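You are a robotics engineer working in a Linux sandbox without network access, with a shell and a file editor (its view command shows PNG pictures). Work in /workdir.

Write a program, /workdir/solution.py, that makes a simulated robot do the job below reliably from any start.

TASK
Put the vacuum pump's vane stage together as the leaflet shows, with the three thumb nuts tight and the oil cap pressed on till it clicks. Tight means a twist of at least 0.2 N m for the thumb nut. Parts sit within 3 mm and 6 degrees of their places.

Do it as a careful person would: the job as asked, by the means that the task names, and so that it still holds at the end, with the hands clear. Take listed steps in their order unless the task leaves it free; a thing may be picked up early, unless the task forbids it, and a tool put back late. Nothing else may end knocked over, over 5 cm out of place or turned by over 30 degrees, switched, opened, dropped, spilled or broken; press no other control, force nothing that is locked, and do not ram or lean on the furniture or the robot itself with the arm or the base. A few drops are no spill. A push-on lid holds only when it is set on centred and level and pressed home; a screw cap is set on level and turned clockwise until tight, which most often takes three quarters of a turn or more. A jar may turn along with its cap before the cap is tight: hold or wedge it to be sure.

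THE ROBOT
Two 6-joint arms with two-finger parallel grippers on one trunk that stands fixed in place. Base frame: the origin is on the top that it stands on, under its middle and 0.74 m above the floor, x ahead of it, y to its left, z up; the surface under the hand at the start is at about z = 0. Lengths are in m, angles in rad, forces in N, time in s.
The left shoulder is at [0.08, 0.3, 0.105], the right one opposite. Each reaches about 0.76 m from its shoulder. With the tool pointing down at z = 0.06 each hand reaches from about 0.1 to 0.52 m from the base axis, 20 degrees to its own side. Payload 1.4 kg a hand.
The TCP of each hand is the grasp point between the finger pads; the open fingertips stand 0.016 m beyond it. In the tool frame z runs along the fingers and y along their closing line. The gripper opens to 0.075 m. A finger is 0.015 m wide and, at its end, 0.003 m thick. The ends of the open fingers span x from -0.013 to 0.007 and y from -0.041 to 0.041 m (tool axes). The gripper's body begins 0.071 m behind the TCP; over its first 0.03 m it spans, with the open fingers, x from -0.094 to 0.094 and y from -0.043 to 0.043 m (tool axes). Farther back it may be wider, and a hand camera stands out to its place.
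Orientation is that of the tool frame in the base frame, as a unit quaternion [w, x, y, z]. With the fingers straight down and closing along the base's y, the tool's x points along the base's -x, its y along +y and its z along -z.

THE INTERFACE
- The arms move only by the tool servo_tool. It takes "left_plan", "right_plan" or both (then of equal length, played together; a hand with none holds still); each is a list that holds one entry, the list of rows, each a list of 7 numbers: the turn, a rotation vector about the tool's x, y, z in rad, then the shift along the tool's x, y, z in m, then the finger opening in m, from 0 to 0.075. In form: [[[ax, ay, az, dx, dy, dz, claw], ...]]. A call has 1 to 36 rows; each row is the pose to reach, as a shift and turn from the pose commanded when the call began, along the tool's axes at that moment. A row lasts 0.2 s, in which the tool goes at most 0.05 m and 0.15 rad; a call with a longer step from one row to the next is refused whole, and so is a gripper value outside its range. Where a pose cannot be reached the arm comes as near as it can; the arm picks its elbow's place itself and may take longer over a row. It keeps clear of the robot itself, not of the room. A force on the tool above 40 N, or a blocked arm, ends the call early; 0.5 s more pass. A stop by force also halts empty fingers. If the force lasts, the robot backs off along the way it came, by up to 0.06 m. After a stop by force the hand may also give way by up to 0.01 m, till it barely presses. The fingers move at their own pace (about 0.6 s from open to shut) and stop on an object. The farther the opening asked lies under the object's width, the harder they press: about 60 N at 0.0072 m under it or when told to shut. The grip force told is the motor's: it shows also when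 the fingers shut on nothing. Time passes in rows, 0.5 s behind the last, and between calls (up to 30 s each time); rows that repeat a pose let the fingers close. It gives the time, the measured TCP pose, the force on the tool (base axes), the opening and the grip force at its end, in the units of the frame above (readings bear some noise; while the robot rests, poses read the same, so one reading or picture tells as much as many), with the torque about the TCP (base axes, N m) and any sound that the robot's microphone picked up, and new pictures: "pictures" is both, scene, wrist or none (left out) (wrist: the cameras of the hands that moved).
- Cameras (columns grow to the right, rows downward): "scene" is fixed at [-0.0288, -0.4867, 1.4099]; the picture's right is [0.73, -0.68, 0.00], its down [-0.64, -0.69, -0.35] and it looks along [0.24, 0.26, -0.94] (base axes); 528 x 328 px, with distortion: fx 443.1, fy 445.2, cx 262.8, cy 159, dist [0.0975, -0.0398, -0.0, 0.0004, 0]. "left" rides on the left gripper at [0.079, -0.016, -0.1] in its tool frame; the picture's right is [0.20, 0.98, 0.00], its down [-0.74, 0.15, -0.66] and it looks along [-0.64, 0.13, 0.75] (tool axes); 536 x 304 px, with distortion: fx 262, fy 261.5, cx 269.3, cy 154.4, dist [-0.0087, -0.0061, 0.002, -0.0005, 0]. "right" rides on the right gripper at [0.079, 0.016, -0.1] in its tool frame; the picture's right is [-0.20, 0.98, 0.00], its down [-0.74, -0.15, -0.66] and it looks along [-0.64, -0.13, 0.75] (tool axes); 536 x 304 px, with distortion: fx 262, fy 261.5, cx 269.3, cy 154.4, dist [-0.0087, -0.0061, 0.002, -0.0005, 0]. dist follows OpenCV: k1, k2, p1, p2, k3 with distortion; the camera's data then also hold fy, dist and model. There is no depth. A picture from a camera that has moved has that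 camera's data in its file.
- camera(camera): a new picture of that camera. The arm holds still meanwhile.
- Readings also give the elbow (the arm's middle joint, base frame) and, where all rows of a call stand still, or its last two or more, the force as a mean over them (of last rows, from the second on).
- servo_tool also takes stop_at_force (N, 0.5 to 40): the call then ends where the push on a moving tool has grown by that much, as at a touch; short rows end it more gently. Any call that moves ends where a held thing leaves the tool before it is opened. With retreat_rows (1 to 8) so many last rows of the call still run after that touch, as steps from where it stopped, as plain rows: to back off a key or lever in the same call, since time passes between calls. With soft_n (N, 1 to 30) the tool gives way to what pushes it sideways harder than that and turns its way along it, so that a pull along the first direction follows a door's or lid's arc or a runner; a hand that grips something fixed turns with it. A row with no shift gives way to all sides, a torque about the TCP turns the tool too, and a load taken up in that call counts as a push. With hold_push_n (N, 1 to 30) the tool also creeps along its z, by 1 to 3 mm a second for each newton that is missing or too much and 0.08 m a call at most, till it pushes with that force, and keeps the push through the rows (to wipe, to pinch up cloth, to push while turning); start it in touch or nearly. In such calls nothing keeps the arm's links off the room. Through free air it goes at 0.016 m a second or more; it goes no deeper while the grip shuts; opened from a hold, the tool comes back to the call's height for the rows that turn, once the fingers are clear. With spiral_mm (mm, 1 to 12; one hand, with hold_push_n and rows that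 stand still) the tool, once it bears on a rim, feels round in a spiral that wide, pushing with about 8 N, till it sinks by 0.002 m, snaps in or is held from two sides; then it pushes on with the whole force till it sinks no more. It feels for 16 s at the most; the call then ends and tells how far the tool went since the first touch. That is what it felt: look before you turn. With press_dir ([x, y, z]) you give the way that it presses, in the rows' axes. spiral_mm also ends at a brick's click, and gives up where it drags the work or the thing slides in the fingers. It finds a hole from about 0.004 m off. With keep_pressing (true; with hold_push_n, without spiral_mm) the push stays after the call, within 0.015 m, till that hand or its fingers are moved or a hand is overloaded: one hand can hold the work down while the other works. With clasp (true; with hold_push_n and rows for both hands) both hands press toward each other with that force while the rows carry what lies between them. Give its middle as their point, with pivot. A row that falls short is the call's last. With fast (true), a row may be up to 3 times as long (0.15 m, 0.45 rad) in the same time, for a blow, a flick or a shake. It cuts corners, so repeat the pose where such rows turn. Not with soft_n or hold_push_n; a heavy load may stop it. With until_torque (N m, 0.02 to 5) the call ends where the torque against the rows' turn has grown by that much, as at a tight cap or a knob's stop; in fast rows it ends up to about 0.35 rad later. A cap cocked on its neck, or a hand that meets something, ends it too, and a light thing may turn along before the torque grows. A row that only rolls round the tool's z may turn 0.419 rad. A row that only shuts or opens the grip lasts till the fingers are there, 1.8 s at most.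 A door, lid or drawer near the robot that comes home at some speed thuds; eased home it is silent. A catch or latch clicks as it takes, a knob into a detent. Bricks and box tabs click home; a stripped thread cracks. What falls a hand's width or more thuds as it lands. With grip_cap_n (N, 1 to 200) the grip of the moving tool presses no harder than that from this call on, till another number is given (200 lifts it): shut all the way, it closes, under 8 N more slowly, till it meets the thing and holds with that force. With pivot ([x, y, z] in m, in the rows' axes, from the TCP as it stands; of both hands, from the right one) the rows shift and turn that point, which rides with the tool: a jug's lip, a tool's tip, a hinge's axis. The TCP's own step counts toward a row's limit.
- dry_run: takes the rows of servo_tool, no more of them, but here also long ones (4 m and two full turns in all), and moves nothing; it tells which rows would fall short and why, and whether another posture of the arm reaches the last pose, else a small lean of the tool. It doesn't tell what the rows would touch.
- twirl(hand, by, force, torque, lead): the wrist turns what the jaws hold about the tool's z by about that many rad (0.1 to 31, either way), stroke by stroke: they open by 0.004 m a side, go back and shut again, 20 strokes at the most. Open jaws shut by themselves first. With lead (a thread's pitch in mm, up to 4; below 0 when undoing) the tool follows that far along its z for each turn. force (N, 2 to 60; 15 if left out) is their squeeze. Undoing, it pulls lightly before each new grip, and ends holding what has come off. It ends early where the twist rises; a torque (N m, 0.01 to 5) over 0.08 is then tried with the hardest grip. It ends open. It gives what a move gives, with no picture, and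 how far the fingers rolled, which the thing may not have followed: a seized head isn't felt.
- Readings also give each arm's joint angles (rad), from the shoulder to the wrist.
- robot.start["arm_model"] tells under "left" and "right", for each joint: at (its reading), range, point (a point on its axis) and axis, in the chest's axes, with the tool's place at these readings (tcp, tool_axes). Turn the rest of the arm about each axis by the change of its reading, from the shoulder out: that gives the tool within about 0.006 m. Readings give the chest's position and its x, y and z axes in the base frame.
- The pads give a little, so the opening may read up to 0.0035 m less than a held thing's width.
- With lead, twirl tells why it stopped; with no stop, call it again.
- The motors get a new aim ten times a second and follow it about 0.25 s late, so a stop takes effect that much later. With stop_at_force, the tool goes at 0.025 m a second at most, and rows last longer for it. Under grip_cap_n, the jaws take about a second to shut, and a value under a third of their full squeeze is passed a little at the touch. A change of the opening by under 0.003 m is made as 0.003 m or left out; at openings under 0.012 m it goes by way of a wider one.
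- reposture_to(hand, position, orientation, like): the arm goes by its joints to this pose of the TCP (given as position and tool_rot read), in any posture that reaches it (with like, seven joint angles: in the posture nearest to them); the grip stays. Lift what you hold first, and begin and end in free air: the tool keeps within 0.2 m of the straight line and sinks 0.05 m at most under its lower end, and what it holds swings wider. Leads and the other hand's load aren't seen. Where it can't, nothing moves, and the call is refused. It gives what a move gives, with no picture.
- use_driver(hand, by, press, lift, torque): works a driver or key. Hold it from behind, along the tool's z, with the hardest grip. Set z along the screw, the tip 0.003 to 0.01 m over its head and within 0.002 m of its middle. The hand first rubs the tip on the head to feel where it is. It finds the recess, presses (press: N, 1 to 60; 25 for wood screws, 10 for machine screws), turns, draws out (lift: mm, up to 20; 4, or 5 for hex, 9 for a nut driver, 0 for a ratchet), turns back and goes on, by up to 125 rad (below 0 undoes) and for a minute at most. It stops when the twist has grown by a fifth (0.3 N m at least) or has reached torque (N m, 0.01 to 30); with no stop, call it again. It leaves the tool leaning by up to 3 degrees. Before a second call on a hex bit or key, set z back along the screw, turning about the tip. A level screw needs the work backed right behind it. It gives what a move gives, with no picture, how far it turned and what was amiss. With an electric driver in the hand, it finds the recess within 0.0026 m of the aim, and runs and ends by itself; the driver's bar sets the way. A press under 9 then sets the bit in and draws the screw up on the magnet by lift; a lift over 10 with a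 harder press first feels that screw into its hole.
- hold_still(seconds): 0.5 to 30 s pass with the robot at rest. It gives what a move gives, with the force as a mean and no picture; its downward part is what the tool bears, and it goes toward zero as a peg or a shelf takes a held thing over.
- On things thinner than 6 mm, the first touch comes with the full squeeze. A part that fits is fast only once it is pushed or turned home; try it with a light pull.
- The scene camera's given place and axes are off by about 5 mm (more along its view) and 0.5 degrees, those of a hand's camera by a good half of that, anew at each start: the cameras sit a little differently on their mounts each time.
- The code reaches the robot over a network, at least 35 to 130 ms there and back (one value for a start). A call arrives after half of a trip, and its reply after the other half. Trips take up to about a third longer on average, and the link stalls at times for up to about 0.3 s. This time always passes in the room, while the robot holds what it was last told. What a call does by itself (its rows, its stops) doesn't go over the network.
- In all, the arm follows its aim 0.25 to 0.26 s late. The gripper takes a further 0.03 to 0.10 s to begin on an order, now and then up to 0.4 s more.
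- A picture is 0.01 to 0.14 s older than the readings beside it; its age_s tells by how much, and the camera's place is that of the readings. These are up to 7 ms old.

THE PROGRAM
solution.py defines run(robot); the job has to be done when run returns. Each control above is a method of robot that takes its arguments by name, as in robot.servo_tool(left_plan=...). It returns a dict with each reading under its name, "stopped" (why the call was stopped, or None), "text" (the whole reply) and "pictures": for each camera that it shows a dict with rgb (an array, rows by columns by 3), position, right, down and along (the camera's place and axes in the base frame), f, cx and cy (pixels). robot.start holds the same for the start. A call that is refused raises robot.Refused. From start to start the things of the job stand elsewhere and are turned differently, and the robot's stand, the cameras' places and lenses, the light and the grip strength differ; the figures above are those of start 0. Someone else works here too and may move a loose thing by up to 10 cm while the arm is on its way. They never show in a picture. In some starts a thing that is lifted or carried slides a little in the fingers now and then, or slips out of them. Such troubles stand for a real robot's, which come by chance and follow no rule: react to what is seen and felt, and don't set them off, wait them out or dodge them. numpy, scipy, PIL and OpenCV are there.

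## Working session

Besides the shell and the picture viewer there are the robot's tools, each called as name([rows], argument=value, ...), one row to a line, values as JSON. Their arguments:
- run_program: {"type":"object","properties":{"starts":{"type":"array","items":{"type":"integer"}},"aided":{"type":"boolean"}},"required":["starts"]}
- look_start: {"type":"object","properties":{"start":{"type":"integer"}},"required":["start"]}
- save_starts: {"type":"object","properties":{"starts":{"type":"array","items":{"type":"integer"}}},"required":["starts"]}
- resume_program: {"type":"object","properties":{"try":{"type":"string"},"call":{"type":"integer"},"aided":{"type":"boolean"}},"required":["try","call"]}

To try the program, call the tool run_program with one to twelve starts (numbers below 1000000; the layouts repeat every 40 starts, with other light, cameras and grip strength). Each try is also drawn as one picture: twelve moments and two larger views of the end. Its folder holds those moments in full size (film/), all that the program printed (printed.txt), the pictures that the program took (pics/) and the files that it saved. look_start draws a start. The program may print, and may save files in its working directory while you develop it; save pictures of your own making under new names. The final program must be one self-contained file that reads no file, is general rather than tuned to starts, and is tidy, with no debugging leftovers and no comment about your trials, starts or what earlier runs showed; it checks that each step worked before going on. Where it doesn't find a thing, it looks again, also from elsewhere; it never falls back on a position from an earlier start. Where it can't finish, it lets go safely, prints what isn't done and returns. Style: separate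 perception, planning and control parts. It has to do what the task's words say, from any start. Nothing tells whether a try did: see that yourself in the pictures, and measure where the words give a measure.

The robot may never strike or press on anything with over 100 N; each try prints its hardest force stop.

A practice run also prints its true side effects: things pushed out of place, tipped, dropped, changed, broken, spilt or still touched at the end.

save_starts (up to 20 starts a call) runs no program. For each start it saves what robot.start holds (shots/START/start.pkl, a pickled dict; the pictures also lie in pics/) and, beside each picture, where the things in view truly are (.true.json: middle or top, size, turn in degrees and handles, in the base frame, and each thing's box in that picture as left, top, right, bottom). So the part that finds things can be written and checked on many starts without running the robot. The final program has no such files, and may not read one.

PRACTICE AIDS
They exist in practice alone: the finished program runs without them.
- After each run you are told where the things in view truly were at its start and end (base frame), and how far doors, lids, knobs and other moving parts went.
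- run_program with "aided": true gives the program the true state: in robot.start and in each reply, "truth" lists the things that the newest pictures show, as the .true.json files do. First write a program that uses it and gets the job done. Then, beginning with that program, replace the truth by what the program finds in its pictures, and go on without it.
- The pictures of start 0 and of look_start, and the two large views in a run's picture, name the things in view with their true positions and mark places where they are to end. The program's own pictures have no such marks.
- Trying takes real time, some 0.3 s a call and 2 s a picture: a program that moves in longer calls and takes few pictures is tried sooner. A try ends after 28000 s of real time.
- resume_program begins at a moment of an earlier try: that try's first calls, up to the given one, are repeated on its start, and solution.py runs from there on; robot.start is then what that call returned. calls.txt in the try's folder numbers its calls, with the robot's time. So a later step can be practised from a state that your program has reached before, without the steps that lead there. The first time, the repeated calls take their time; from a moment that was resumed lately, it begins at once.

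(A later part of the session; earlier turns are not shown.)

```bash
cd /workdir && cat src/00_head.py src/01_trace.py src/60_control.py src/25_kinds.py
```

```text
"""Assembles the vane stage of a vacuum pump with two soft arms and their hand cameras.

The file has six parts: geometry and kinematics, the shapes of the things, perception,
planning, control, and the job itself. Lengths are in m unless a name says mm.
"""
import contextlib
import itertools

import cv2
import numpy as np
from scipy.spatial import ConvexHull
from scipy.spatial.transform import Rotation

MM = 1e-3
DEG = np.pi / 180
X, Y, Z = np.eye(3)


class Trouble(Exception):
    """A step did not work out."""


class Slip(Trouble):
    """A thing has left the fingers."""


class Impasse(Exception):
    """The job cannot be finished."""
def trace(*args):
    pass
# ======================================================================================
# Control: moving one arm against the friction of its joints
# ======================================================================================

def read_pose(reply, name):
    w, x, y, z = reply[name + "_tool_rot"]
    return pose(Rotation.from_quat([x, y, z, w]).as_matrix(), reply[name + "_position"])


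def read_joints(reply, hand):
    """The joint readings, sharpened by the tool's pose, which is told with more digits."""
    q = np.array(reply[hand.name + "_joint angles"])[[0, 1, 3, 4, 5, 6]]
    T, told = hand.chain.tool(q), read_pose(reply, hand.name)
    miss = np.r_[untwist(told @ inverse(T))[:3], told[:3, 3] - T[:3, 3]]
    J, weight = hand.chain.jacobian(q, T[:3, 3]), np.repeat([8e-4, 1e-4], 3) ** -2
    return q + np.linalg.solve(J.T @ (J * weight[:, None]) + np.eye(6) / 7e-4 ** 2, J.T @ (weight * miss))


STIFFNESS = np.array([80.0, 80, 80, 10, 10, 10])  # of the joints, in N m per rad
SCATTER = np.array([2.1, 3.6, 4.2, 3.3, 2.3, 2.8]) * 1e-3  # of where they come to rest


class Lag:
    """A joint stops short of its aim by its friction, and droops under weight. This learns by how
    much, with a small Kalman filter for each joint."""

    def __init__(self, hand):
        self.hand = hand
        # Columns: friction, its growth with reach, droop, its growth with reach and with the load.
        self.terms = MM * np.array([[10, 0, 0, 0, 0], [20, 60, -2, -10, -120], [21, 20, -4, -30, -120],
                                    [24, 0, 0, 0, -980], [22, 0, 0, 0, -980], [18, 0, 0, 0, -980]])
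        sigma = abs(self.terms) * 0.25 + MM * np.array([1, 15, 3, 25, 0])
        self.cov = sigma[:, :, None] ** 2 * np.eye(5)

    def causes(self, q, heading):
        own, load = self.hand.levers(q)
        own = own - [0, 0.25, 0.25, 0, 0, 0]
        return np.stack(np.broadcast_arrays(heading, heading * own, 1, own, load), -1)

    def aim(self, q, heading=0.0):
        """The aim that brings the joints to q, each coming from the side that its heading tells."""
        return q + (self.causes(q, heading) * self.terms).sum(-1)

    def learn(self, miss, heading, driven, scatter):
        self.cov[:, [0, 2], [0, 2]] += 0.0005 ** 2
        for j, causes in zip(np.flatnonzero(driven), self.causes(self.hand.q, heading)[driven]):
            gain = self.cov[j] @ causes / (causes @ self.cov[j] @ causes + scatter ** 2 + 0.1 * miss[j] ** 2)
            self.terms[j] -= gain * miss[j]
            self.cov[j] -= np.outer(gain, causes @ self.cov[j])


class Arm:
    """Turns joint paths into rows for one arm, and passes what it is told on to the world."""

    def __init__(self, robot, world, hand):
        self.robot, self.world, self.hand, self.name = robot, world, hand, hand.name
        self.lag, self.command, self.opening, self.clicked = Lag(hand), None, WIDE_OPEN, False
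        self.take(robot.start)

    def take(self, reply):
        """Passes a reply's readings and pictures on to the world."""
        self.reply = reply
        self.clicked |= any(sound in str(reply.get("heard")) for sound in ("snap", "click"))
        for hand in self.world.hands.values():
            hand.moved_to(read_joints(reply, hand))
            hand.gap = reply[hand.name + "_finger_gap"]
        if reply.get("stopped") or any("out of reach" in key for key in reply):
            self.command = None
        if self.hand.held is not None and (self.hand.gap < 0.5 * self.hand.held_gap or "left the tool" in str(reply["stopped"])):
            self.world.lose(self.hand.held)
            raise Slip("it slipped out of the fingers")
        if reply is not self.robot.start and self.name in (reply.get("pictures") or {}):
            self.world.look(self.hand, reply["pictures"][self.name])

    def anchor(self):
        """Makes the commanded pose, which the rows count from, a known one."""
        T = self.hand.chain.tool(self.lag.aim(self.hand.q))
        x, y, z, w = Rotation.from_matrix(T[:3, :3]).as_quat().tolist()
        with contextlib.suppress(self.robot.Refused):
            self.take(self.robot.reposture_to(hand=self.name, position=T[:3, 3].tolist(), orientation=[w, x, y, z]))
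        self.command = T

    def send(self, aims, look=False, openings=None, **options):
        """Runs through the joint aims, one row each, with more rows where a step is too long."""
        if self.command is None:
            self.anchor()
        chain = self.hand.chain
        openings = np.broadcast_to(self.opening if openings is None else openings, len(aims))
        rows, last = [], self.command
        for T, opening in zip(chain.tool(np.asarray(aims)), openings):
            step = untwist(inverse(last) @ T)
            count = int(max(norm(step[:3]) / 0.148, norm(step[3:]) / 0.049)) + 1
            rows += [(last @ twist(step * k / count), float(opening)) for k in range(1, count + 1)]
            last = T
        self.opening = float(openings[-1])
        while rows and self.command is not None:
            now, rows = rows[:36], rows[36:]
            plan = [[*untwist(inverse(self.command) @ T).tolist(), opening] for T, opening in now]
            self.command = now[-1][0]
            self.take(self.robot.servo_tool(**{self.name + "_plan": [plan]}, **options,
                                            pictures="wrist" if look and not rows else "none"))
        return self.command is not None

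    def paced(self, path, stride):
        """The path cut into rows of even length that start and end gently."""
        T = self.hand.chain.tool(path)
        turn = np.arccos(np.clip((np.einsum("nij,nij->n", T[1:, :3, :3], T[:-1, :3, :3]) - 1) / 2, -1, 1))
        along = np.r_[0, np.cumsum(np.maximum(norm(np.diff(T[:, :3, 3], axis=0)) / stride, turn / 0.125))]
        marks = np.cumsum(np.r_[0.5, np.ones(max(0, int(np.ceil(along[-1] - 1)))), 0.5])
        return np.array([np.interp(marks / marks[-1] * along[-1], along, joint) for joint in path.T]).T

    def follow(self, path, stride=0.04, look=False, learn=True, **options):
        """Follows a path of joint vectors that begins where the arm is."""
        start = self.hand.q
        marks = self.paced(np.asarray(path), stride)
        steps = np.diff(marks, axis=0, prepend=start[None])
        heading = np.clip(steps / 0.0008, -1, 1)
        aims = self.lag.aim(np.r_[[start], marks, marks[-1:], marks[-1:]], np.r_[heading[:1], heading, heading[-1:], 0 * heading[:1]])
        done = self.send(np.clip(aims, JOINT_LOW + 0.003, JOINT_HIGH - 0.003), look, **options)
        trace("follow", self, start, marks, aims, learn)
        miss = self.hand.q - marks[-1]
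        far = abs(marks[-1] - start).max() > 0.4
        if done and learn:
            driven = (abs(heading[-1]) == 1) & (abs(marks[-1] - start) > 0.004) & (abs(miss) < 0.02)
            self.lag.learn(miss, heading[-1], driven, 0.01 if far else 0.004)
        if far or learn and abs(miss).max() > 0.015:
            self.command = None
        return done

    def line_to(self, tool):
        """The path that takes the true tool straight to a pose."""
        start = self.hand.pose()
        step = untwist(inverse(start) @ tool)
        count = int(max(norm(step[:3]) / 0.1, norm(step[3:]) / 0.01)) + 1
        path = self.hand.joints_for(np.array([start @ twist(step * k / count) for k in range(1, count + 1)]))
        if joint_margin(path).min() < -0.04:
            raise Trouble("the arm cannot reach that pose")
        return np.r_[[self.hand.q], path]

    def move(self, tool, stride=0.012, **options):
        return self.follow(self.line_to(tool), stride, **options)

    def nudge(self, tool, point, tolerance, **options):
        """Corrects a small miss of a point that rides with the tool. Each joint that moves comes to
        rest a little at random, so only those move that are worth it."""
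        hand = self.hand
        change = tool @ inverse(hand.pose())
        miss = np.r_[untwist(change)[:3], apply(change, point[None])[0] - point] / tolerance
        if norm(miss) > 6:
            return self.move(tool, **options)
        J = hand.chain.jacobian(hand.q + hand.error(hand.q), point) / tolerance[:, None]
        choices = []
        for moving in itertools.product((0, 1), repeat=6):
            A = J * moving
            step = np.linalg.solve(A.T @ A + np.eye(6) / 0.05 ** 2, A.T @ miss)
            outside = max(0.0, -joint_margin(hand.q + step))
            choices.append((np.sum((A @ step - miss) ** 2) + np.sum((A * SCATTER) ** 2) + 1e3 * outside, step))
        return self.follow([hand.q, hand.q + min(choices[1:], key=lambda choice: choice[0])[1]], **options)

    def rise(self, height, **options):
        return self.move(shift(0, 0, height) @ self.hand.pose(), **options)

    def can_follow(self, path, opening):
        """Asks the robot whether it would let the arm go along a path."""
        if self.command is None:
            self.anchor()
        tools = self.hand.chain.tool(self.lag.aim(path[np.linspace(0, len(path) - 1, min(len(path), 36)).astype(int)]))
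        plan = np.array([[*untwist(inverse(self.command) @ T), opening] for T in tools])
        for last, turn in itertools.pairwise(plan[:, :3]):
            if norm(turn - last) > np.pi:  # past half a turn, keep going the same way round
                turn *= 1 - 2 * np.pi / norm(turn)
        with contextlib.suppress(self.robot.Refused):
            return "fall short" not in self.robot.dry_run(**{self.name + "_plan": [plan.tolist()]})["text"]
        return False

    def press(self, force, look=True):
        """Pushes straight down with a force, or as much of it as the wrist bears, by aiming each joint
        past its place. Then it lets up again."""
        hand = self.hand
        torque = hand.chain.jacobian(hand.q + hand.error(hand.q), hand.pose()[:3, 3])[5] * -force
        torque *= min(1.0, 0.33 / abs(torque / STIFFNESS).max())
        shares = np.r_[np.linspace(0, 1, 7)[1:], 1, 1, 1][:, None]
        self.send(self.lag.aim(hand.q + shares * torque / STIFFNESS, np.clip(torque, -1, 1)))
        pressed = self.reply
        self.rest(rows=2, look=look)
        return pressed

    def wring(self, path, torque, briskly):
        """Turns what the fingers hold clockwise along a path: briskly till it gets stiff, then in ever
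        smaller steps till it withstands a torque at rest. Returns the most that it withstood."""
        hand, withstood = self.hand, [0.0]
        if briskly and self.follow(path, learn=False, until_torque=0.35):
            return 0.0
        fine = np.insert(path, range(1, len(path)), (path[1:] + path[:-1]) / 2, axis=0)
        k = norm(fine - hand.q).argmin()
        while withstood[-1] < torque and k < len(fine) - 1:
            k = min(k + 1 + int(14 * (torque - withstood[-1])) * (len(withstood) > 1), len(fine) - 1)
            self.send([self.lag.aim(fine[k], np.clip((fine[k] - fine[k - 1]) / 0.002, -1, 1))] * 3)
            wound_up = yaw_of(hand.chain.tool(hand.q) @ inverse(hand.chain.tool(fine[k]))) * STIFFNESS[5]
            withstood.append(min(self.reply[self.name + "_ft_torque"][2], wound_up + 0.1))
            trace("wring", k, self.reply[self.name + "_ft_torque"][2], round(wound_up, 2))
        return max(withstood)

    def is_gripping(self):
        return self.opening == 0 and self.hand.gap > 0.002

    def shut_on(self, width):
        self.rest(0.0, rows=4)
        trace("gap", self.hand.gap / MM, width / MM)
        if abs(self.hand.gap + MM - width) > 3 * MM:
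            raise Trouble("the fingers missed it")

    def open_by(self, width):
        self.rest(min(self.hand.gap + width, WIDE_OPEN), rows=3)

    def feel_in(self, force, radius):
        """Presses down and feels round in a spiral till the held thing sinks."""
        reply = self.robot.servo_tool(**{self.name + "_plan": [[[0.0] * 6 + [self.opening]] * 2]}, hold_push_n=force,
                                      spiral_mm=radius / MM, press_dir=(-self.hand.pose()[2, :3]).tolist(), pictures="wrist")
        self.command = None
        self.take(reply)

    def rest(self, opening=None, rows=1, look=False, **options):
        """Stays put, perhaps to move the fingers or to take a picture."""
        return self.send([self.lag.aim(self.hand.q)] * rows, look, opening, **options)
ALL_ROUND = np.arange(0, 360, 15)
PITCHES = (-38, -30, -20, -10, 0, 10, 20, 30, 40, 50)
SWEEP = 0.019  # how far off its middle the wide open fingers may come down on a small thing
SLANTS = (-90, -70, -55, -45, -40, 45, 50, 60, 70, 80, 90)


def pinches(yaws, width, floor, top, at=(0, 0), cost=0.0, pitches=PITCHES, wall=False):
    """Ways to pinch a thing from above between two heights: (tool pose in the thing, width, cost).
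    The fingers close level, across the yaw, and may lean about their closing line. On a curved
    wall the middle of the pads, which widen backward, goes to the given spot."""
    found = []
    for yaw, pitch in itertools.product(np.asarray(yaws) * DEG, np.asarray(pitches) * DEG):
        beyond = ((top - floor) / 2 - FINGER_FRONT * abs(np.sin(pitch))) / np.cos(pitch)
        aside = wall * (top - floor) / 2 * np.tan(40 * DEG - pitch)
        tool = (shift(np.array([*at, (top + floor) / 2]) * MM) @ spin(Z, yaw) @ shift(-aside * MM, 0, 0)
                @ spin(Y, -pitch) @ DOWN @ shift(0, 0, (beyond - FINGER[0, 0]) * MM))
        found.append((tool, width * MM, cost))
    return found


def slanted_pinches(yaws, width, floor, depth):
    """Pinches that suit a thing both standing and lying, and so can turn it from one to the other. The
    fingertips reach down its axis to the floor, and past the axis by the depth."""
    found = []
    for yaw, pitch in itertools.product(np.asarray(yaws) * DEG, SLANTS):
        tool, side = spin(Y, -pitch * DEG) @ DOWN, np.sign(pitch)
        x, _, z = apply(tool, FINGER_TIP).T
        found.append((spin(Z, yaw) @ shift(side * (depth * MM - max(side * x)), 0, floor * MM - min(z)) @ tool, width * MM, 3.0))
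    return found


def end_pinches(length, radius, floor, roll=0):
    """Pinches on the two ends of a lying thing."""
    lying = shift(0, 0, radius * MM) @ spin(X, np.pi / 2) @ spin(Z, roll * DEG) @ shift(0, 0, -length / 2 * MM)
    return [(inverse(lying) @ tool, width, 4.0) for tool, width, _ in pinches((0, 180), length, floor, 2 * radius, pitches=(-20, 0, 20, 40))]


def from_below(grips, height):
    """The same grips from the other end of a thing."""
    return [(shift(0, 0, height * MM) @ spin(X, np.pi) @ tool, width, cost + 1) for tool, width, cost in grips]


def any_colour(r, g, b):
    return r >= 0


def brass(r, g, b):
    return (g > 1.18 * b) & (r > g) & (g > 0.7 * r)


def red(r, g, b):
    return r > 1.3 * g


def brown(r, g, b):
    return r > 1.16 * g


def glinting(r, g, b):
    """Thin streaks that are brighter than what lies beside them."""
    return g > 1.15 * cv2.morphologyEx(g, cv2.MORPH_OPEN, np.ones((13, 13)))


class Kind:
    """A kind of thing.
    turns: the turns about its axis that change nothing. Each of them repeats the given grips.
    sweeps: grips that may also begin off its middle, so that the fingers draw it out of a tight spot.
    falls: the tilts and rolls in which it may lie after a fall; reversible: its two ends are alike.
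    crowns: the places on top where to press it. weight: in kg.
    proof, colour, spots: what a find must show: a share of its outline, and a colour at some spots
    (or not that colour, if it is plain)."""

    def __init__(self, name, shape, turns=(0,), grips=(), sweeps=(), falls=(), reversible=False, crowns=((0, 0),),
                 weight=0.0, proof=0.7, colour=any_colour, spots=None, plain=False):
        self.name, self.shape, self.reversible, self.weight = name, shape, reversible, weight
        self.turns, self.round = spin(Z, np.asarray(turns) * DEG), len(turns) > 4
        grips = [(*grip, 0.0) for grip in grips]
        grips += [(tool, width, cost + 3, aside) for tool, width, cost in sweeps for aside in (-SWEEP, SWEEP)]
        self.grips = np.array([turn @ grip[0] for turn in self.turns for grip in grips])
        self.widths, self.costs, self.asides = (np.tile([grip[k] for grip in grips], len(turns)) for k in (1, 2, 3))
        self.rests = [self.resting(tilt * DEG, roll * DEG) for tilt, roll in [(0, 0), *falls]]
        self.crowns = np.array([(x * MM, y * MM, shape.corners[:, 2].max()) for x, y in crowns])
        around = shape.middle + 0.4 * shape.radius * np.array(list(itertools.product((-1, 0, 1), repeat=3)))
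        self.proof, self.colour, self.plain = proof, colour, plain
        self.spots = around if spots is None else np.array(spots) * MM

    def resting(self, tilt, roll):
        """Its pose on a level top."""
        T = spin(X, tilt) @ spin(Z, roll) @ shift(-self.shape.middle * Z)
        return shift(0, 0, -self.shape.lowest(T)) @ T

    def yaws(self, rest):
        """The yaws in which it looks different when it rests so. A reversible thing lies top toward the robot."""
        if abs(rest[2, 2]) < 0.99:
            return -np.arange(0, np.pi if self.reversible else 2 * np.pi, 3.5 * MM / self.shape.radius)
        return np.zeros(1) if self.round else np.arange(0, 2 * np.pi / len(self.turns), 4.5 * MM / self.shape.radius)


def both_ends(grips, height):
    return grips + from_below(grips, height)


LEAFLET = Kind("leaflet", leaflet_shape(), proof=0.92)
PUMP = Kind("pump base", pump_shape(), proof=0.75)
PIN_RACK = Kind("pin rack", rack_shape(15, 38, 14.8, 60), (0, 180), proof=0.82, colour=brown,
                spots=[(0, -19, 20), (0, 19, 20)], plain=True)
VANE_RACK = Kind("vane rack", rack_shape(16, 74, 12.5, 94), (0, 180), proof=0.74, colour=brown,
                 spots=np.add(VANE_PLACES, (0, 0, 20)))
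PIN = Kind("dowel pin", pin_shape(), ALL_ROUND, falls=[(90, 0)], reversible=True,
           proof=0.74, colour=glinting, spots=[(0, 0, z) for z in range(4, 31, 2)],
           grips=pinches([0], 8, 19, 34) + both_ends(slanted_pinches([0], 8, 15, 2.9), 34) + end_pinches(34, 4, 1.1))
ROTOR = Kind("rotor", rotor_shape(), (0, 90, 180, 270), crowns=[(11, 11), (-11, -11)], weight=0.3,
             falls=[(90, roll) for roll in (0, 22, 45, 68)], reversible=True,
             grips=pinches((30, 45, 60), 52, 10, 28) + both_ends(slanted_pinches((30, 60), 52, 8, 9), 28))
RING = Kind("stator ring", ring_shape(), crowns=[(30, 17), (0, 34), (-34, 0), (0, -34), (30, -17)], weight=0.5, grips=[
    grip for a in (30, 90, 150, 165, 180, 195, 210, 270, 330)
    for grip in pinches((a - 90, a + 90), 11, 15, 28, 32.9 * np.array([np.cos(a * DEG), np.sin(a * DEG)]), wall=True)])
VANE = Kind("vane", vane_shape(), (0, 180), falls=[(90, 0), (90, 90)], reversible=True,
            colour=brown, spots=[(0, 0, 9), (0, 0, 18)],
            grips=pinches([0], 5.6, 17, 27) + pinches([90], 15.4, 17, 27, cost=1.5)
            + end_pinches(27, 2.8, 1.1) + end_pinches(27, 7.7, 3, roll=90)
            + both_ends(slanted_pinches([0], 5.6, 14.5, 6) + slanted_pinches([90], 15.4, 14.5, 1.8), 27))
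COVER = Kind("end cover", cover_shape(), (0, 120, 240), weight=0.13, grips=pinches(range(0, 120, 15), 27.5, 11, 23))
NUT = Kind("thumb nut", nut_shape(), ALL_ROUND, falls=[(90, 0), (68.3, 0), (180, 0)], colour=brass,
           grips=pinches([0], 26, 9, 22) + slanted_pinches([0], 26, 9, 8) + end_pinches(22, 13, 5)
           + from_below(pinches([0], 26, 2, 11) + slanted_pinches([0], 26, 2, 8), 22),
           sweeps=pinches([0], 26, 11, 22, pitches=PITCHES[:4]))
CAP = Kind("oil cap", cap_shape(), ALL_ROUND, falls=[(90, 0), (180, 0)], colour=red,
           grips=both_ends(pinches([0], 22, 4, 16) + slanted_pinches([0], 22, 4, 7), 16) + end_pinches(16, 11, 4),
           sweeps=pinches([0], 22, 6, 16, pitches=PITCHES[:4]))
NUT_STEP = 5 * DEG
NUT_SWEEPS = [np.array([grip[0] for grip in pinches(np.arange(720, 0, -NUT_STEP / DEG), 26, 9, 22, pitches=[pitch])])
              for pitch in (15, 25, 5, 35)]
NUT_OPENING = 0.042
FINGERTIPS = np.array([grip[0] for grip in pinches(ALL_ROUND, 0, 0, 0, pitches=(0, 10, 20, 30))])
CONTENTS = {PIN_RACK: (PIN, PIN_PLACES), VANE_RACK: (VANE, VANE_PLACES)}
```

```bash
cd /workdir && cat src/30_perception.py; cat tmp/h2.py; cat dev/drop.py
```

```text
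# ======================================================================================
# Perception: one Kalman filter holds the errors of both arms and the poses of all things.
# It is fed by fitting the edges of the shapes to the pictures.
# ======================================================================================

def spread(tilt, yaw, across, height):
    """Standard deviations of a pose, from degrees and mm."""
    return np.array([tilt * DEG, tilt * DEG, yaw * DEG, across * MM, across * MM, height * MM])


def level(T, sigma):
    """The covariance of the pose T, from standard deviations along the base's axes."""
    axes = np.kron(np.eye(2), T[:3, :3])
    return axes.T @ np.diag(np.square(sigma)) @ axes


def batches(count, size):
    return [slice(start, start + size) for start in range(0, count, size)]


class Belief:
    """The joint covariance of all estimates. Each estimate keeps its own mean."""

    def __init__(self):
        self.cov, self.members = np.zeros((0, 0)), []

    def add(self, member, size):
        self.cov = np.pad(self.cov, (0, size))
        self.members.append(member)
        return np.arange(len(self.cov) - size, len(self.cov))

    def loosen(self, slot, sigma, keep=1.0):
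        self.cov[slot] *= np.reshape(keep, (-1, 1))
        self.cov[:, slot] *= keep
        self.cov[slot, slot] += np.square(sigma)

    def relation(self, a, b):
        """The pose of frame b in frame a, and how it depends on the estimates."""
        Tb = b.pose()
        return inverse(a.pose()) @ Tb, adjoint(inverse(Tb)) @ (b.jacobian() - a.jacobian())

    def update(self, a, b, measured, information, pull=np.zeros(6)):
        """Takes in a measurement of the pose of b in a."""
        total = np.zeros(len(self.cov))
        for _ in range(3):
            T, J = self.relation(a, b)
            gain = self.cov @ J.T @ np.linalg.inv(np.eye(6) + information @ J @ self.cov @ J.T)
            step = gain @ (pull + information @ (untwist(inverse(T) @ measured) + J @ total)) - total
            for member in self.members:
                member.correct(step[member.slot])
            total += step
            if abs(step).max() < 2e-3:
                break
        self.cov -= gain @ information @ J @ self.cov
        self.cov = (self.cov + self.cov.T) / 2


class Frame:
    """An estimated pose, relative to a parent frame or to the base frame."""

    def __init__(self, belief, parent=None, local=np.eye(4), sigma=np.zeros(6)):
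        self.belief, self.slot = belief, belief.add(self, 6)
        self.put(parent, local, sigma)

    def put(self, parent, local, sigma):
        self.parent, self.local = parent, local
        self.belief.loosen(self.slot, 0.0, keep=0.0)
        self.belief.cov[np.ix_(self.slot, self.slot)] = level(self.pose(), sigma)

    def correct(self, step):
        self.local = self.local @ twist(step)

    def turn_by(self, change):
        """Gives the frame other axes in the same body."""
        cov, A = self.belief.cov, adjoint(inverse(change))
        self.local, cov[self.slot] = self.local @ change, A @ cov[self.slot]
        cov[:, self.slot] = cov[:, self.slot] @ A.T

    def pose(self):
        return self.local if self.parent is None else self.parent.pose() @ self.local

    def jacobian(self):
        J = np.zeros((6, len(self.belief.cov))) if self.parent is None else self.parent.jacobian()
        J[:, self.slot] += adjoint(self.pose())
        return J


class Hand:
    """Where the tool truly is: each joint differs from its reading by an offset, by sag under
    weight and by some slack that changes as the arm moves."""

    SLACK = np.full(6, 2.5e-3)

    def __init__(self, belief, name):
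        side = 1 if name == "left" else -1
        self.belief, self.name, self.chain = belief, name, Chain(side)
        self.slot, self.errors = belief.add(self, 18), np.zeros((3, 6))
        belief.loosen(self.slot, np.r_[np.full(6, 0.04), np.full(6, 0.04), self.SLACK])
        self.q, self.gap, self.held, self.held_gap, self.finger_looks = np.zeros(6), 0.075, None, 0.0, 0
        axes = Rotation.from_matrix(np.array([[0.203 * side, 0.9792, 0], [-0.7385, 0.1531 * side, -0.6567],
                                              [-0.643, 0.1333 * side, 0.7542]]).T).as_matrix()
        self.camera_y = -0.0164 * side
        self.camera = Frame(belief, self, pose(axes, [0.0787, self.camera_y, -0.1002]), spread(0.25, 0.25, 2.7, 2.7))

    def correct(self, step):
        self.errors += step.reshape(3, 6)

    def moved_to(self, q):
        keep = np.exp(-(abs(q - self.q) + 0.02 * np.tanh(norm(q - self.q) / 0.01)) / 0.25)
        self.errors[2] *= keep
        self.belief.loosen(self.slot[12:], self.SLACK * np.sqrt(1 - keep ** 2), keep)
        self.q = q

    def levers(self, q):
        """On each joint: the lever of the gripper's own weight, and the moment of its load in kg m."""
        own = self.chain.lever(q, (-0.035, 0, -0.1))
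        if self.held is None:
            return own, 0 * own
        return own, self.held.kind.weight * self.chain.lever(q, self.held.local[:3, 3] + 0.012 * self.held.local[:3, 2])

    def strain(self, q):
        own, load = self.levers(q)
        return own + load / 0.7

    def error(self, q):
        return self.errors[0] + self.errors[1] * self.strain(q) + self.errors[2]

    def pose_at(self, q):
        return self.chain.tool(q + self.error(q))

    def pose(self):
        return self.pose_at(self.q)

    def joints_for(self, T):
        """The joint readings at which the tool truly has the pose (or poses) T."""
        true = self.chain.joints(T)
        return true - self.error(true - self.error(true))

    def jacobian(self, q=None):
        q = self.q if q is None else q
        J = np.zeros((6, len(self.belief.cov)))
        by_joint = self.chain.jacobian(q + self.error(q), np.zeros(3))
        J[:, self.slot] = np.c_[by_joint, by_joint * self.strain(q), by_joint]
        return J

    def doubt(self, q, frame):
        """The standard deviation of the TCP's place against a frame, with the joints at q."""
        J = (adjoint(inverse(self.pose_at(q))) @ (frame.jacobian() - self.jacobian(q)))[3:]
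        return np.sqrt(np.trace(J @ self.belief.cov @ J.T))

    def fingers(self):
        return finger_shape(self.gap, self.camera.local[1, 3])


class Picture:
    """A picture with its lens, prepared for finding edges."""

    def __init__(self, data, covered_rows=0):
        self.rgb = data["rgb"].astype(np.float32)
        self.focal = np.float32([data["f"], data.get("fy", data["f"])])
        self.centre = np.float32([data["cx"], data["cy"]])
        self.dist = np.float32(data.get("dist", np.zeros(5)))
        self.size = np.array([self.rgb.shape[1], self.rgb.shape[0] - covered_rows])
        r, g, b = np.moveaxis(self.rgb, 2, 0)
        self.channels = np.dstack([cv2.GaussianBlur((r + g + b) / 3, (0, 0), 0.6),
                                   cv2.GaussianBlur(1.3 * (r - g), (0, 0), 0.9),
                                   cv2.GaussianBlur(0.4 * (r + g) - 0.8 * b, (0, 0), 0.9)])
        self.slopes = [cv2.Sobel(self.channels, -1, *d) / 8 for d in ((1, 0), (0, 1))]
        self.grain = max(0.6, float(np.median(norm(self.slopes[0]))))
        self.maps = {}

    def project(self, points):
        p = points[..., :2] / np.maximum(points[..., 2:], 1e-3)
        x, y = p[..., 0], p[..., 1]
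        k1, k2, p1, p2, _ = self.dist
        r2 = np.minimum(x * x + y * y, 2.0)
        k = 1 + k1 * r2 + k2 * r2 * r2
        bent = np.stack([x * k + 2 * p1 * x * y + p2 * (r2 + 2 * x * x), y * k + p1 * (r2 + 2 * y * y) + 2 * p2 * x * y], -1)
        return bent * self.focal + self.centre

    def shows(self, uv, border=2):
        return ((uv > border) & (uv < self.size - 1 - border)).all(-1)

    def sample(self, image, uv, interpolation=cv2.INTER_LINEAR):
        return cv2.remap(image, uv.astype(np.float32), None, interpolation, borderMode=cv2.BORDER_REPLICATE)

    def mask(self, colour):
        return colour(*cv2.split(cv2.GaussianBlur(self.rgb, (0, 0), 1.0))).astype(np.uint8)

    def shows_colour(self, colour, spots):
        """Whether a fair share of some spots, given in the camera's frame, have a colour close by."""
        u, v = np.moveaxis(np.clip(self.project(spots) + 0.5, 0, self.size - 1).astype(int), -1, 0)
        return cv2.dilate(self.mask(colour), np.ones((5, 5)))[v, u].mean(-1) > 0.7

    def nearest_edges(self, uv, normals, reach):
        """The offset of the best edge along each normal, and its weight from 0 (none) to 1."""
        offsets = np.arange(-reach - 1, reach + 1.01, 0.5)
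        beside = np.c_[-normals[:, 1], normals[:, 0]]
        line = uv[:, None] + offsets[:, None] * normals[:, None]
        profile = sum(self.sample(self.channels, line + k * beside[:, None], cv2.INTER_CUBIC) for k in (-1, 0, 1)) / 3
        slope = norm(profile[:, 2:] - profile[:, :-2])
        before, peak, after, offsets = slope[:, :-2], slope[:, 1:-1], slope[:, 2:], offsets[2:-2]
        is_edge = (peak >= before) & (peak > after) & (peak > 2 * self.grain)
        merit = is_edge * np.sqrt(peak) * np.exp(-0.5 * (offsets / (0.7 * reach)) ** 2)
        best = np.arange(len(uv)), merit.argmax(1)
        a, b, c = before[best], peak[best], after[best]
        return (offsets[best[1]] + 0.25 * (a - c) / np.minimum(a - 2 * b + c, -1e-6),
                is_edge[best] * b / (b + 4 * self.grain))

    def edge_maps(self, blur):
        """For eight directions of the normal: how much each pixel looks like such an edge."""
        if None not in self.maps:
            across = [norm(self.slopes[0] * np.cos(a) + self.slopes[1] * np.sin(a)) for a in np.arange(8) * np.pi / 8]
            strength = [np.maximum(across[k] - across[k - 4], 0).astype(np.float32) for k in range(8)]
            self.maps[None] = [s / (s + 4 * self.grain) for s in strength]
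        if blur not in self.maps:
            box = np.ones((2 * int(blur / 1.5) + 1,) * 2)
            maps = np.array([cv2.GaussianBlur(cv2.dilate(m, box), (0, 0), 0.7 * blur) for m in self.maps[None]])
            maps[:, [0, self.size[1] - 1]] = maps[:, :, [0, -1]] = 0.15
            self.maps[blur] = maps
        return self.maps[blur]

    def edge_score(self, uv, normals, blur):
        """The mean of the edge maps over the last axis of the points."""
        direction = np.round(np.arctan2(normals[..., 1], normals[..., 0]) * 8 / np.pi).astype(int) % 8
        u, v = (np.clip(uv[..., k] + 0.5, 0, self.size[k] - 1).astype(int) for k in (0, 1))
        return self.edge_maps(blur)[direction, v, u].mean(-1)


class Outline:
    """The edges of a shape that a picture should show when the shape has the pose T in the camera.
    Blockers are other shapes with their poses in the camera."""

    def __init__(self, picture, shape, T, blockers=(), most=700):
        self.picture = picture
        eye = inverse(T)[:3, 3]
        points, tangents = shape.edges(eye)
        seen = apply(T, points)
        uv = picture.project(seen)
        length = norm(picture.project(seen + MM * tangents @ T[:3, :3].T) - uv) * (seen[:, 2] > 0.03) * picture.shows(uv)
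        self.spacing = max(2.0, length.sum() / most)
        chosen = np.flatnonzero(np.diff(np.floor(np.cumsum(length) / self.spacing), prepend=0))
        chosen = chosen[~shape.hides(points[chosen], eye, -0.2 * MM)]
        for other, pose_of_other in blockers:
            into = inverse(pose_of_other)
            chosen = chosen[~other.hides(apply(into, seen[chosen]), into[:3, 3], 0.7 * MM)]
        self.points, self.tangents = points[chosen], tangents[chosen]
        self.length = len(chosen) * self.spacing

    def at(self, T):
        """Pixels, unit normals, and how the pixels move with a small twist of the shape."""
        seen = apply(T, self.points)
        depth = np.maximum(seen[:, 2], 0.02)
        lens = np.zeros((len(seen), 2, 3))
        lens[:, 0, 0] = lens[:, 1, 1] = 1
        lens[:, :, 2] = -seen[:, :2] / depth[:, None]
        by_shift = (lens * self.picture.focal[:, None] / depth[:, None, None]) @ T[:3, :3]
        along = unit(np.einsum("nij,nj->ni", by_shift, self.tangents))
        by_turn = np.cross(self.points[:, None], by_shift)
        return self.picture.project(seen), np.c_[along[:, 1], -along[:, 0]], np.concatenate([by_turn, by_shift], 2)

    def search(self, T, cov, count=3):
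        """The few poses, within the spread cov about T, that lay the outline best on edges."""
        uv, normals, J = (a[::max(1, len(self.points) // 160)] for a in self.at(T))
        root = np.linalg.cholesky(cov + 1e-12 * np.eye(6))
        _, pixels, ways = np.linalg.svd(np.einsum("ni,nij->nj", normals, J @ root) / np.sqrt(len(uv)), full_matrices=False)
        step = 1.5
        while np.prod(2 * np.floor(3.2 * pixels / step) + 1) > 60000:
            step *= 1.1
        axes = [np.arange(-n, n + 1) * step / max(p, 1e-9) for p, n in zip(pixels, np.floor(3.2 * pixels / step))]
        grid = np.stack(np.meshgrid(*axes), -1).reshape(-1, len(axes))
        grid = grid[norm(grid) < 3.5]
        twists = grid @ ways @ root.T
        score = np.concatenate([self.picture.edge_score(uv + np.tensordot(twists[batch], J, (1, 2)), normals, round(step / 1.5))
                                for batch in batches(len(grid), 500)]) * (1 - 0.012 * norm(grid) ** 2)
        found, least = [], 0.85 * score.max()
        while len(found) < count and score.max() >= least:
            best = score.argmax()
            found.append(T @ twist(twists[best]))
            score[norm((grid - grid[best]) * pixels) < 1.6 * step] = -1
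        return found

    def refine(self, T, prior, cov, reaches):
        """Pulls the outline onto the edges nearby; the prior pose holds it with the spread cov."""
        stiffness = np.linalg.inv(cov + 1e-12 * np.eye(6))
        for reach in reaches:
            uv, normals, J = self.at(T)
            offsets, weights = self.picture.nearest_edges(uv, normals, reach)
            J = np.einsum("ni,nij->nj", normals, J)
            step = np.zeros(6)
            for _ in range(2):
                robust = weights / (1 + ((offsets - J @ step) / (0.3 * reach)) ** 2)
                information = J.T @ (J * robust[:, None]) * self.spacing
                pull = J.T @ (robust * offsets) * self.spacing
                step = np.linalg.solve(information + stiffness, pull + stiffness @ untwist(inverse(T) @ prior))
            T = T @ twist(step)
        support = np.mean(np.minimum(1.5 * weights, 1) * np.exp(-0.5 * ((offsets - J @ step) / 0.6) ** 2))
        return Sighting(T, information, pull - information @ step, support, self.length)


class Sighting:
    """A pose fitted to a picture: how well it is pinned down, and what share of the outline agrees."""

    def __init__(self, T, information, pull, support, length):
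        soften = np.linalg.inv(np.eye(6) + information * spread(0.06, 0.06, 0.08, 0.08) ** 2)
        self.T, self.information, self.pull = T, soften @ information, soften @ pull
        self.support, self.length = support, length

    def surprise(self, prior, cov):
        """How badly this disagrees with a prior pose of the spread cov (a chi-square)."""
        miss = untwist(inverse(prior) @ self.T)
        return miss @ np.linalg.solve(np.eye(6) + self.information @ cov, self.information @ miss)


def fit_shape(picture, shape, prior, cov, blockers=()):
    """Fits a shape to a picture near its expected pose in the camera; None if it is out of sight."""
    outline = Outline(picture, shape, prior, blockers)
    if outline.length < 24:
        return None
    tries = [outline.refine(T, prior, cov, (3, 2)) for T in outline.search(prior, cov)]
    best = max(tries, key=lambda t: t.support - t.surprise(prior, cov) / outline.length)
    outline = Outline(picture, shape, best.T, blockers)
    return outline.refine(best.T, prior, cov, (2, 1.5, 1.5)) if outline.length >= 24 else None


def room_in_view(points):
    """How far points (in the frame of a hand's camera) lie inside the part of its view that the
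    shut fingers leave free."""
    x, y, z = np.moveaxis(points, -1, 0)
    past_fingers = np.maximum(0.85 * abs(x) - 0.53 * (y + 0.2 * z), -y - 0.2 * z)
    return np.minimum.reduce([z - abs(x), y + 0.58 * z, 0.4 * z - y, past_fingers])


def scan(picture, camera, shape, rest, places, yaws, count):
    """The few placements of a resting shape that lay its upper edges best on edges of the picture."""
    eye = apply(inverse(rest), 10 * Z[None])[0]
    points, tangents = shape.edges(eye)
    upper = np.flatnonzero(~shape.hides(points + 3 * MM * unit(eye), eye, 0.1 * MM))
    upper = upper[np.argsort(np.arange(len(upper)) * 0.618 % 1)]
    into, turns = inverse(camera), spin(Z, yaws) @ rest
    offsets = (apply(turns, points[upper]) @ into[:3, :3].T).astype(np.float32)
    ways = (tangents[upper] @ np.swapaxes(into[:3, :3] @ turns[:, :3, :3], 1, 2)).astype(np.float32)
    origins = apply(into, places).astype(np.float32)
    place, yaw = np.divmod(np.arange(len(places) * len(yaws), dtype=np.int32), len(yaws))
    for used, kept in ((6, 60000), (20, 4000), (150, 1000)):
        scores = []
        for batch in batches(len(place), 40000 // used):
            seen, way = origins[place[batch], None] + offsets[yaw[batch], :used], ways[yaw[batch], :used]
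            along = way[..., :2] * seen[..., 2:] - seen[..., :2] * way[..., 2:]
            scores.append(picture.edge_score(picture.project(seen), along[..., ::-1] * np.float32([1, -1]), 2))
        score = np.concatenate(scores)
        best = np.flatnonzero(score >= np.quantile(score, max(0.0, 1 - kept / len(score))))
        best = best[np.argsort(-score[best])]
        place, yaw = place[best], yaw[best]
    found = []
    while len(found) < count and len(place):
        found.append(shift(places[place[0]]) @ turns[yaw[0]])
        turned = abs((yaws[yaw] - yaws[yaw[0]] + np.pi) % (2 * np.pi) - np.pi)
        other = (norm(places[place] - places[place[0]]) > 0.008 + 0.1 * shape.radius) | (turned > 0.4)
        place, yaw = place[other], yaw[other]
    return found


def lying_pins(picture, camera):
    """The poses of pins that lie on the table. Their sides mirror it, but a bright streak runs along each."""
    found = []
    for border in cv2.findContours(picture.mask(glinting), cv2.RETR_LIST, cv2.CHAIN_APPROX_NONE)[0]:
        rays = np.c_[(border[:, 0] - picture.centre) / picture.focal, np.ones(len(border))] @ camera[:3, :3].T
        points = camera[:3, 3] + rays * (0.006 - camera[2, 3]) / np.minimum(rays[:, 2:], -0.1)
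        (x, y), (a, b), degrees = cv2.minAreaRect(np.float32(points[:, :2]))
        if 0.029 < max(a, b) < 0.039 and min(a, b) < 0.0095 and picture.shows(border).all():
            found.append(shift(x, y, 0) @ spin(Z, -((90 * (a > b) - degrees) % 180) * DEG) @ PIN.rests[1])
    return found
import sys,time; sys.path.insert(0,'/workdir/dev')
from cp import *
LOG,EV=load('39:40'); cam=Hand(Belief(),'right').camera.local
ims=[]
for n in (121,123,125,133,134,147):
    e=[e for e in EV if e['ev']=='sight' and e['n']==n and e['held']][0]
    pic=Picture(LOG[n][2]['pictures']['right'],48); T=e['prior']; local=cam@T; B=blockers(e)
    pads=inverse(local)@shift(0,0,.008); A=adjoint(pads)
    jolt=A@np.diag(np.square([0.04,0.07,0.03,1.5*MM,0.3*MM,2*MM]))@A.T
    t0=time.time(); R=[]
    for tilt,roll,z in itertools.product((-.3,0,.3),(-.15,0,.15),(0,.008)):
        P=T@pads@twist([roll,tilt,0,0,0,z])@inverse(pads)
        f=fit_shape(pic,RING.shape,P,jolt+np.diag(spread(.3,.3,.3,.3)**2),B)
        if f: R.append((f.support,tilt,roll,z,f))
    R.sort(key=lambda r:-r[0])
    print(n,round(time.time()-t0,1),[(round(float(r[0]),2),*r[1:4]) for r in R[:3]],untwist(inverse(T@pads)@R[0][4].T@pads)/np.repeat([DEG,MM],3))
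    e['fit']=R[0][4].T; e['support']=R[0][0]; ims.append(show(LOG,[e],n,1.2,643,364))
mont(ims,3,1,'/workdir/tmp/a.png')
DROPS={'dowel pin':(2,),'vane':(2,),'end cover':(1,),'thumb nut':(1,3),'oil cap':(1,)}
_rng=np.random.default_rng(int(_time.time()*1e3)%2**31); _count={}; _due=[None]; _armed=[False]
_grasp,_send,_complete=World.grasp,Arm.send,Job.complete
def complete(self,seat):
    n=seat.kind.name; _count[n]=_count.get(n,0)+1; _armed[0]=_count[n] in DROPS.get(n,()); _complete(self,seat)
def grasp(self,hand,thing,k):
    _grasp(self,hand,thing,k)
    _due[0]=[int(_rng.integers(0,7)),1] if _armed[0] else None; _armed[0]=False
def send(self,aims,look=False,openings=None,**o):
    if _due[0] and self.hand.held is not None and openings is None:
        if _due[0][1]: _due[0][1]-=1
        else:
            n=min(_due[0][0],len(aims)-1); _due[0]=None; name=self.hand.held.name
            a=np.r_[aims[:n+2],[aims[min(n+1,len(aims)-1)]]*5]; op=np.zeros(len(a)); op[n:n+3]=self.hand.gap+0.01
            say('FORCED DROP',name,n,self.hand.chain.tool(aims[n])[:3,3]*1e3)
            try: return _send(self,a,look,op,**o)
            finally:
                r=self.robot.camera(camera='scene'); say('TRUTH',[(t['centre'],t['tilt'],t['yaw']) for t in r.get('truth',[]) if t['name'].endswith(name) and (t['tilt'] or name[0] not in 'dv')])
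    return _send(self,aims,look,openings,**o)
World.grasp,Arm.send,Job.complete=grasp,send,complete
```

```bash
cd /workdir && cat tmp/held.py dev/replay.py tmp/r1.py dev/cp.py dev/harness.py dev/res.py dev/full.py build.py
```

```text
import sys,glob,pickle,collections; sys.path.insert(0,'/workdir/dev')
from cp import *
def items(f):
    f=open(f,'rb'); out=[]
    while True:
        try: out.append(pickle.load(f))
        except Exception: return out
S=collections.defaultdict(list); bad=[]
for d in sorted(glob.glob('/workdir/runs/0[3-9]*')):
    EV=items(d+'/events.pkl') if glob.glob(d+'/events.pkl') else []
    E=[e for e in EV if e['ev']=='sight' and e['held']]
    for e in E: S[e['name']].append(e['support'])
    b=[(e['n'],e['name'][-5:],round(float(e['support']),2)) for e in E if e['support']<.45]
    if b: print(d.split('/')[-1],len(b),[(x[0],x[2]) for x in b][:6],{x[1] for x in b})
for k,v in S.items(): print(k,len(v),np.quantile(v,[.01,.05,.25,.5,.9]))
from cp import *
class End(Exception): pass
class Replay:
    class Refused(Exception): pass
    def __init__(s,LOG,n,last): s.LOG,s.n,s.last,s.start=LOG,n,last,None
    def __getattr__(s,name):
        def call(**k):
            s.n+=1
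            while s.LOG[s.n][0]=='camera': s.n+=1
            if s.n>s.last: raise End
            assert s.LOG[s.n][0]==name,(s.n,name,s.LOG[s.n][0])
            if isinstance(s.LOG[s.n][2],str): raise s.Refused(s.LOG[s.n][2])
            return s.LOG[s.n][2]
        return call
def replay(run,n,last,hook=None):
    LOG,EV=load(run); r,_,st=run.partition(':'); d=glob.glob(f'/workdir/runs/{int(r):03d}_start{st}')[0]
    n=max(k for k in [int(f.split('cp')[-1][:-4]) for f in glob.glob(d+'/cp*.pkl')] if k<=n)
    job=job_at(run,n); robot=Replay(LOG,n,last)
    for a in job.arms.values(): a.robot=robot
    if hook: hook(job,robot)
    try:
        for k,seat in enumerate(job.seats()):
            if k<len(job.log): seat.__dict__.update(job.log[k].__dict__); continue
            job.complete(seat)
    except (End,Impasse): pass
    return job
import sys,time; sys.path.insert(0,'/workdir/dev')
from replay import *
def hook(job,robot):
    fs=sol.fit_shape
    def spy(pic,shape,T,cov,b=()):
        f=fs(pic,shape,T,cov,b)
        if shape is PIN.shape and robot.n==50: print(robot.n,'fit',np.sqrt(np.diag(cov))/np.repeat([DEG,MM],3),norm(T[:3,3]),Outline(pic,shape,T,b).length,Outline(pic,shape,T).length,f and (f.support,f.length,untwist(inverse(T)@f.T)/np.repeat([DEG,MM],3)))
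        return f
    sol.fit_shape=spy
    sol.trace=lambda w,*a: w in('found','phantom','TROUBLE') and print(robot.n,w,*a)
job=replay('39:64',43,112,hook)
for h in job.world.hands.values(): print(h.name,h.q,h.pose()[:3,3]*1e3,job.planner.elbow_room(h,h.q[None]),job.planner.clearance(h,h.q[None],h.gap))
print([(t.name,(t.middle()*1e3).round()) for t in job.world.all(PIN)])
import pickle
h=[h for h in job.world.hands.values() if not is_parked(h)][0]; p=job.planner
path=between([h.q,PARKED]); print(p.elbow_room(h,path)[::4]*1e3,p.clearance(h,path,h.gap)[::4]*1e3)
import sys,glob,pickle; sys.path.insert(0,'/workdir/dev')
from view import *
def job_at(run,n):
    r,_,st=str(run).partition(':'); d=glob.glob(f'/workdir/runs/{int(r):03d}_start{st or "*"}')[0]
    ns=[int(f.split('cp')[-1][:-4]) for f in glob.glob(d+'/cp*.pkl')]; n=max(k for k in ns if k<=n)
    class U(pickle.Unpickler):
        def persistent_load(s,n): return eval('sol.'+n)
    job=U(open(f'{d}/cp{n}.pkl','rb')).load()
    for h in job.world.hands.values(): h.camera_y=-.0164*h.chain.side
    return job
np.set_printoptions(precision=2,suppress=True,linewidth=200)
import pickle as _pk, time as _time, traceback as _tb
np.set_printoptions(precision=2,suppress=True,linewidth=200)
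class _Log:
    def __init__(s,name): s.f=open(name,'wb')
    def append(s,x): _pk.dump(x,s.f); s.f.flush()
LOG=_Log('calls.pkl'); EV=_Log('events.pkl'); _out=open('trace.txt','w'); NCALL=[0]
def say(*a):
    print(f'[{NCALL[0]}]',*a,file=_out,flush=True)
def trace(what,*a):
    if what=='sight':
        hand,thing,fit,T,cov=a
        if fit is not None:
            d=untwist(inverse(T)@fit.T)
            say(f'     see {thing.name[:9]:9s} sup {fit.support:.2f} len {fit.length:4.0f} chi {fit.surprise(T,cov):5.1f}',np.r_[d[:3]/DEG,d[3:]/MM].round(1))
            EV.append(dict(ev='sight',n=NCALL[0],hand=hand.name,name=thing.name,prior=T,fit=fit.T,info=fit.information,support=fit.support,length=fit.length,q=hand.q,gap=hand.gap,load=hand.held.kind.weight if hand.held else 0,
                held=thing.parent is hand,idx=thing.slot[0],blockers=[(getattr(next((k for k in KINDS_() if k.shape is s),None),'name',None),P) for s,P in W[0].blockers(hand,thing)]))
    elif what=='follow':
        arm,start,marks,aims,learn=a
        EV.append(dict(ev='follow',n=NCALL[0],hand=arm.name,start=start,marks=marks,aims=aims,end=arm.hand.q,load=arm.hand.held.kind.weight if arm.hand.held else 0,learn=learn))
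    else: say(what,*a)
def KINDS_(): return [v for v in globals().values() if isinstance(v,Kind)]
W=[None]
class Logged:
    def __init__(s,robot): s.robot=robot; s.start=robot.start; s.Refused=robot.Refused; LOG.append(('start',{'n0':0},robot.start))
    def __getattr__(s,name):
        def call(**k):
            t=_time.time()
            try: r=getattr(s.robot,name)(**k)
            except s.robot.Refused as e:
                LOG.append((name,k,str(e))); NCALL[0]+=1; say('REFUSED',name,e); raise
            LOG.append((name,k,r)); NCALL[0]+=1
            if name=='dry_run': say('  dry',r['text'][:130]); NCALL[0]-=0; return r
            h=k.get('hand') or ('left' if 'left_plan' in k else 'right')
            known=('stopped','text','time_s','pictures','truth','chest position','chest axes')
            extra={a:b for a,b in r.items() if a not in known and not a.startswith(('left_','right_')) and 'joints allow' not in a}
            say(f"  {name} {h} rows {len(k.get(h+'_plan',[[]])[0])} t {r.get('time_s')} gap {r.get(h+'_finger_gap')} F {r.get(h+'_ft_force')} M {r.get(h+'_ft_torque')}",r.get('stopped') or '',extra or '')
            return r
        return call
def dump(): pass
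def checkpoint(job):
    arms=list(job.arms.values()); keep=[(a.robot,a.reply) for a in arms]
    for a in arms: a.robot=None; a.reply=None
    pic=job.world.picture; job.world.picture=None
    class P(_pk.Pickler):
        def persistent_id(s,o):
            for n,v in globals().items():
                if isinstance(v,Kind) and (o is v or o is v.shape): return n+('' if o is v else '.shape')
                if isinstance(v,type) and o is v: return n
    P(open(f'cp{NCALL[0]}.pkl','wb')).dump(job)
    for a,(x,y) in zip(arms,keep): a.robot=x; a.reply=y
    job.world.picture=pic; say('CHECKPOINT')
def restore(path,robot):
    class U(_pk.Unpickler):
        def persistent_load(s,n): return eval(n)
    job=U(open(path,'rb')).load(); W[0]=job.world
    for a in job.arms.values(): a.robot=robot; a.reply=robot.start
    NCALL[0]=int(path.split('cp')[-1].split('.')[0]); open('n0','w').write(str(NCALL[0])); return job
def tru(arm,name=None):
    return [(t['name'][-5:],[round(c*1e3) for c in t['centre']],t['yaw'],t['tilt']) for t in arm.reply.get('truth',[]) if (t['name'].endswith(name) if name else abs(t['centre'][0]-.3)<.06 and t['centre'][2]>.05)]

def dev_run(robot,resume=None,first=None):
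    robot=Logged(robot)
    job=restore(resume,robot) if resume else Job(robot); W[0]=job.world
    try:
        if resume:
            job.world.lost_near=getattr(job.world,'lost_near',None)
            for h in job.world.hands.values(): h.held_gap=getattr(h,'held_gap',0)
            if not hasattr(job,'to_do'): job.to_do={k:n-sum(t.fitted for t in job.world.all(k)) for k,n in PARTS.items()}
        else: job.survey(); checkpoint(job)
        if first: first(job)
        skip={k:PARTS[k]-n for k,n in job.to_do.items()}
        for seat in job.seats():
            if skip[seat.kind]: skip[seat.kind]-=1; continue
            job.complete(seat); say('DONE',seat.kind.name);  checkpoint(job); dump()
    except Exception: say(_tb.format_exc()); print(_tb.format_exc()[-150:])
    try:
        job.finish()
        if 'truth' in robot.start: robot.camera(camera='scene')
    except Exception: say(_tb.format_exc()); print(_tb.format_exc()[-150:])
    dump()
def _first(job):
    for t in job.world.things: t.misses=0
    t,=[t for t in job.world.all(NUT) if not t.fitted]
    job.world.lose(t); job.world.lost_near=np.array([.06,.02,.002]); NCALL[0]=459; open('n0','w').write('459')
    for a in job.arms.values():
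        a.command=None; a.take(a.robot.start); a.opening=a.hand.gap
def run(robot): dev_run(robot,'/workdir/runs/036_start58/cp418.pkl',_first)
def dev_run(robot,resume=None,first=None,stop=None):
    robot=Logged(robot)
    job=restore(resume,robot) if resume else Job(robot); W[0]=job.world
    try:
        if not resume: job.log=[]; job.persist('table',job.survey); checkpoint(job)
        if first: first(job)
        for k,seat in enumerate(job.seats()):
            if k<len(job.log): seat.__dict__.update(job.log[k].__dict__); continue
            if stop and stop(job,seat): break
            job.complete(seat); job.log.append(seat); say('DONE',seat.kind.name);  checkpoint(job)
    except Exception: say(_tb.format_exc()); print(_tb.format_exc()[-150:])
    try:
        job.finish()
        if 'truth' in robot.start: robot.camera(camera='scene')
    except Exception: say(_tb.format_exc()); print(_tb.format_exc()[-150:])
run=dev_run
import glob,sys
src=[open(f).read().rstrip()+'\n' for f in sorted(glob.glob('/workdir/src/*.py'))]
code='\n\n'.join(src)
open('/workdir/dev/sol.py','w').write(code)
if len(sys.argv)>1:
    if sys.argv[1]=='clean': open('/workdir/solution.py','w').write(code)
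    else: open('/workdir/solution.py','w').write(code+'\n\n'+''.join(open('/workdir/dev/'+f+'.py').read()+'\n' for f in ['harness']+sys.argv[1:] if f!='dev'))
```

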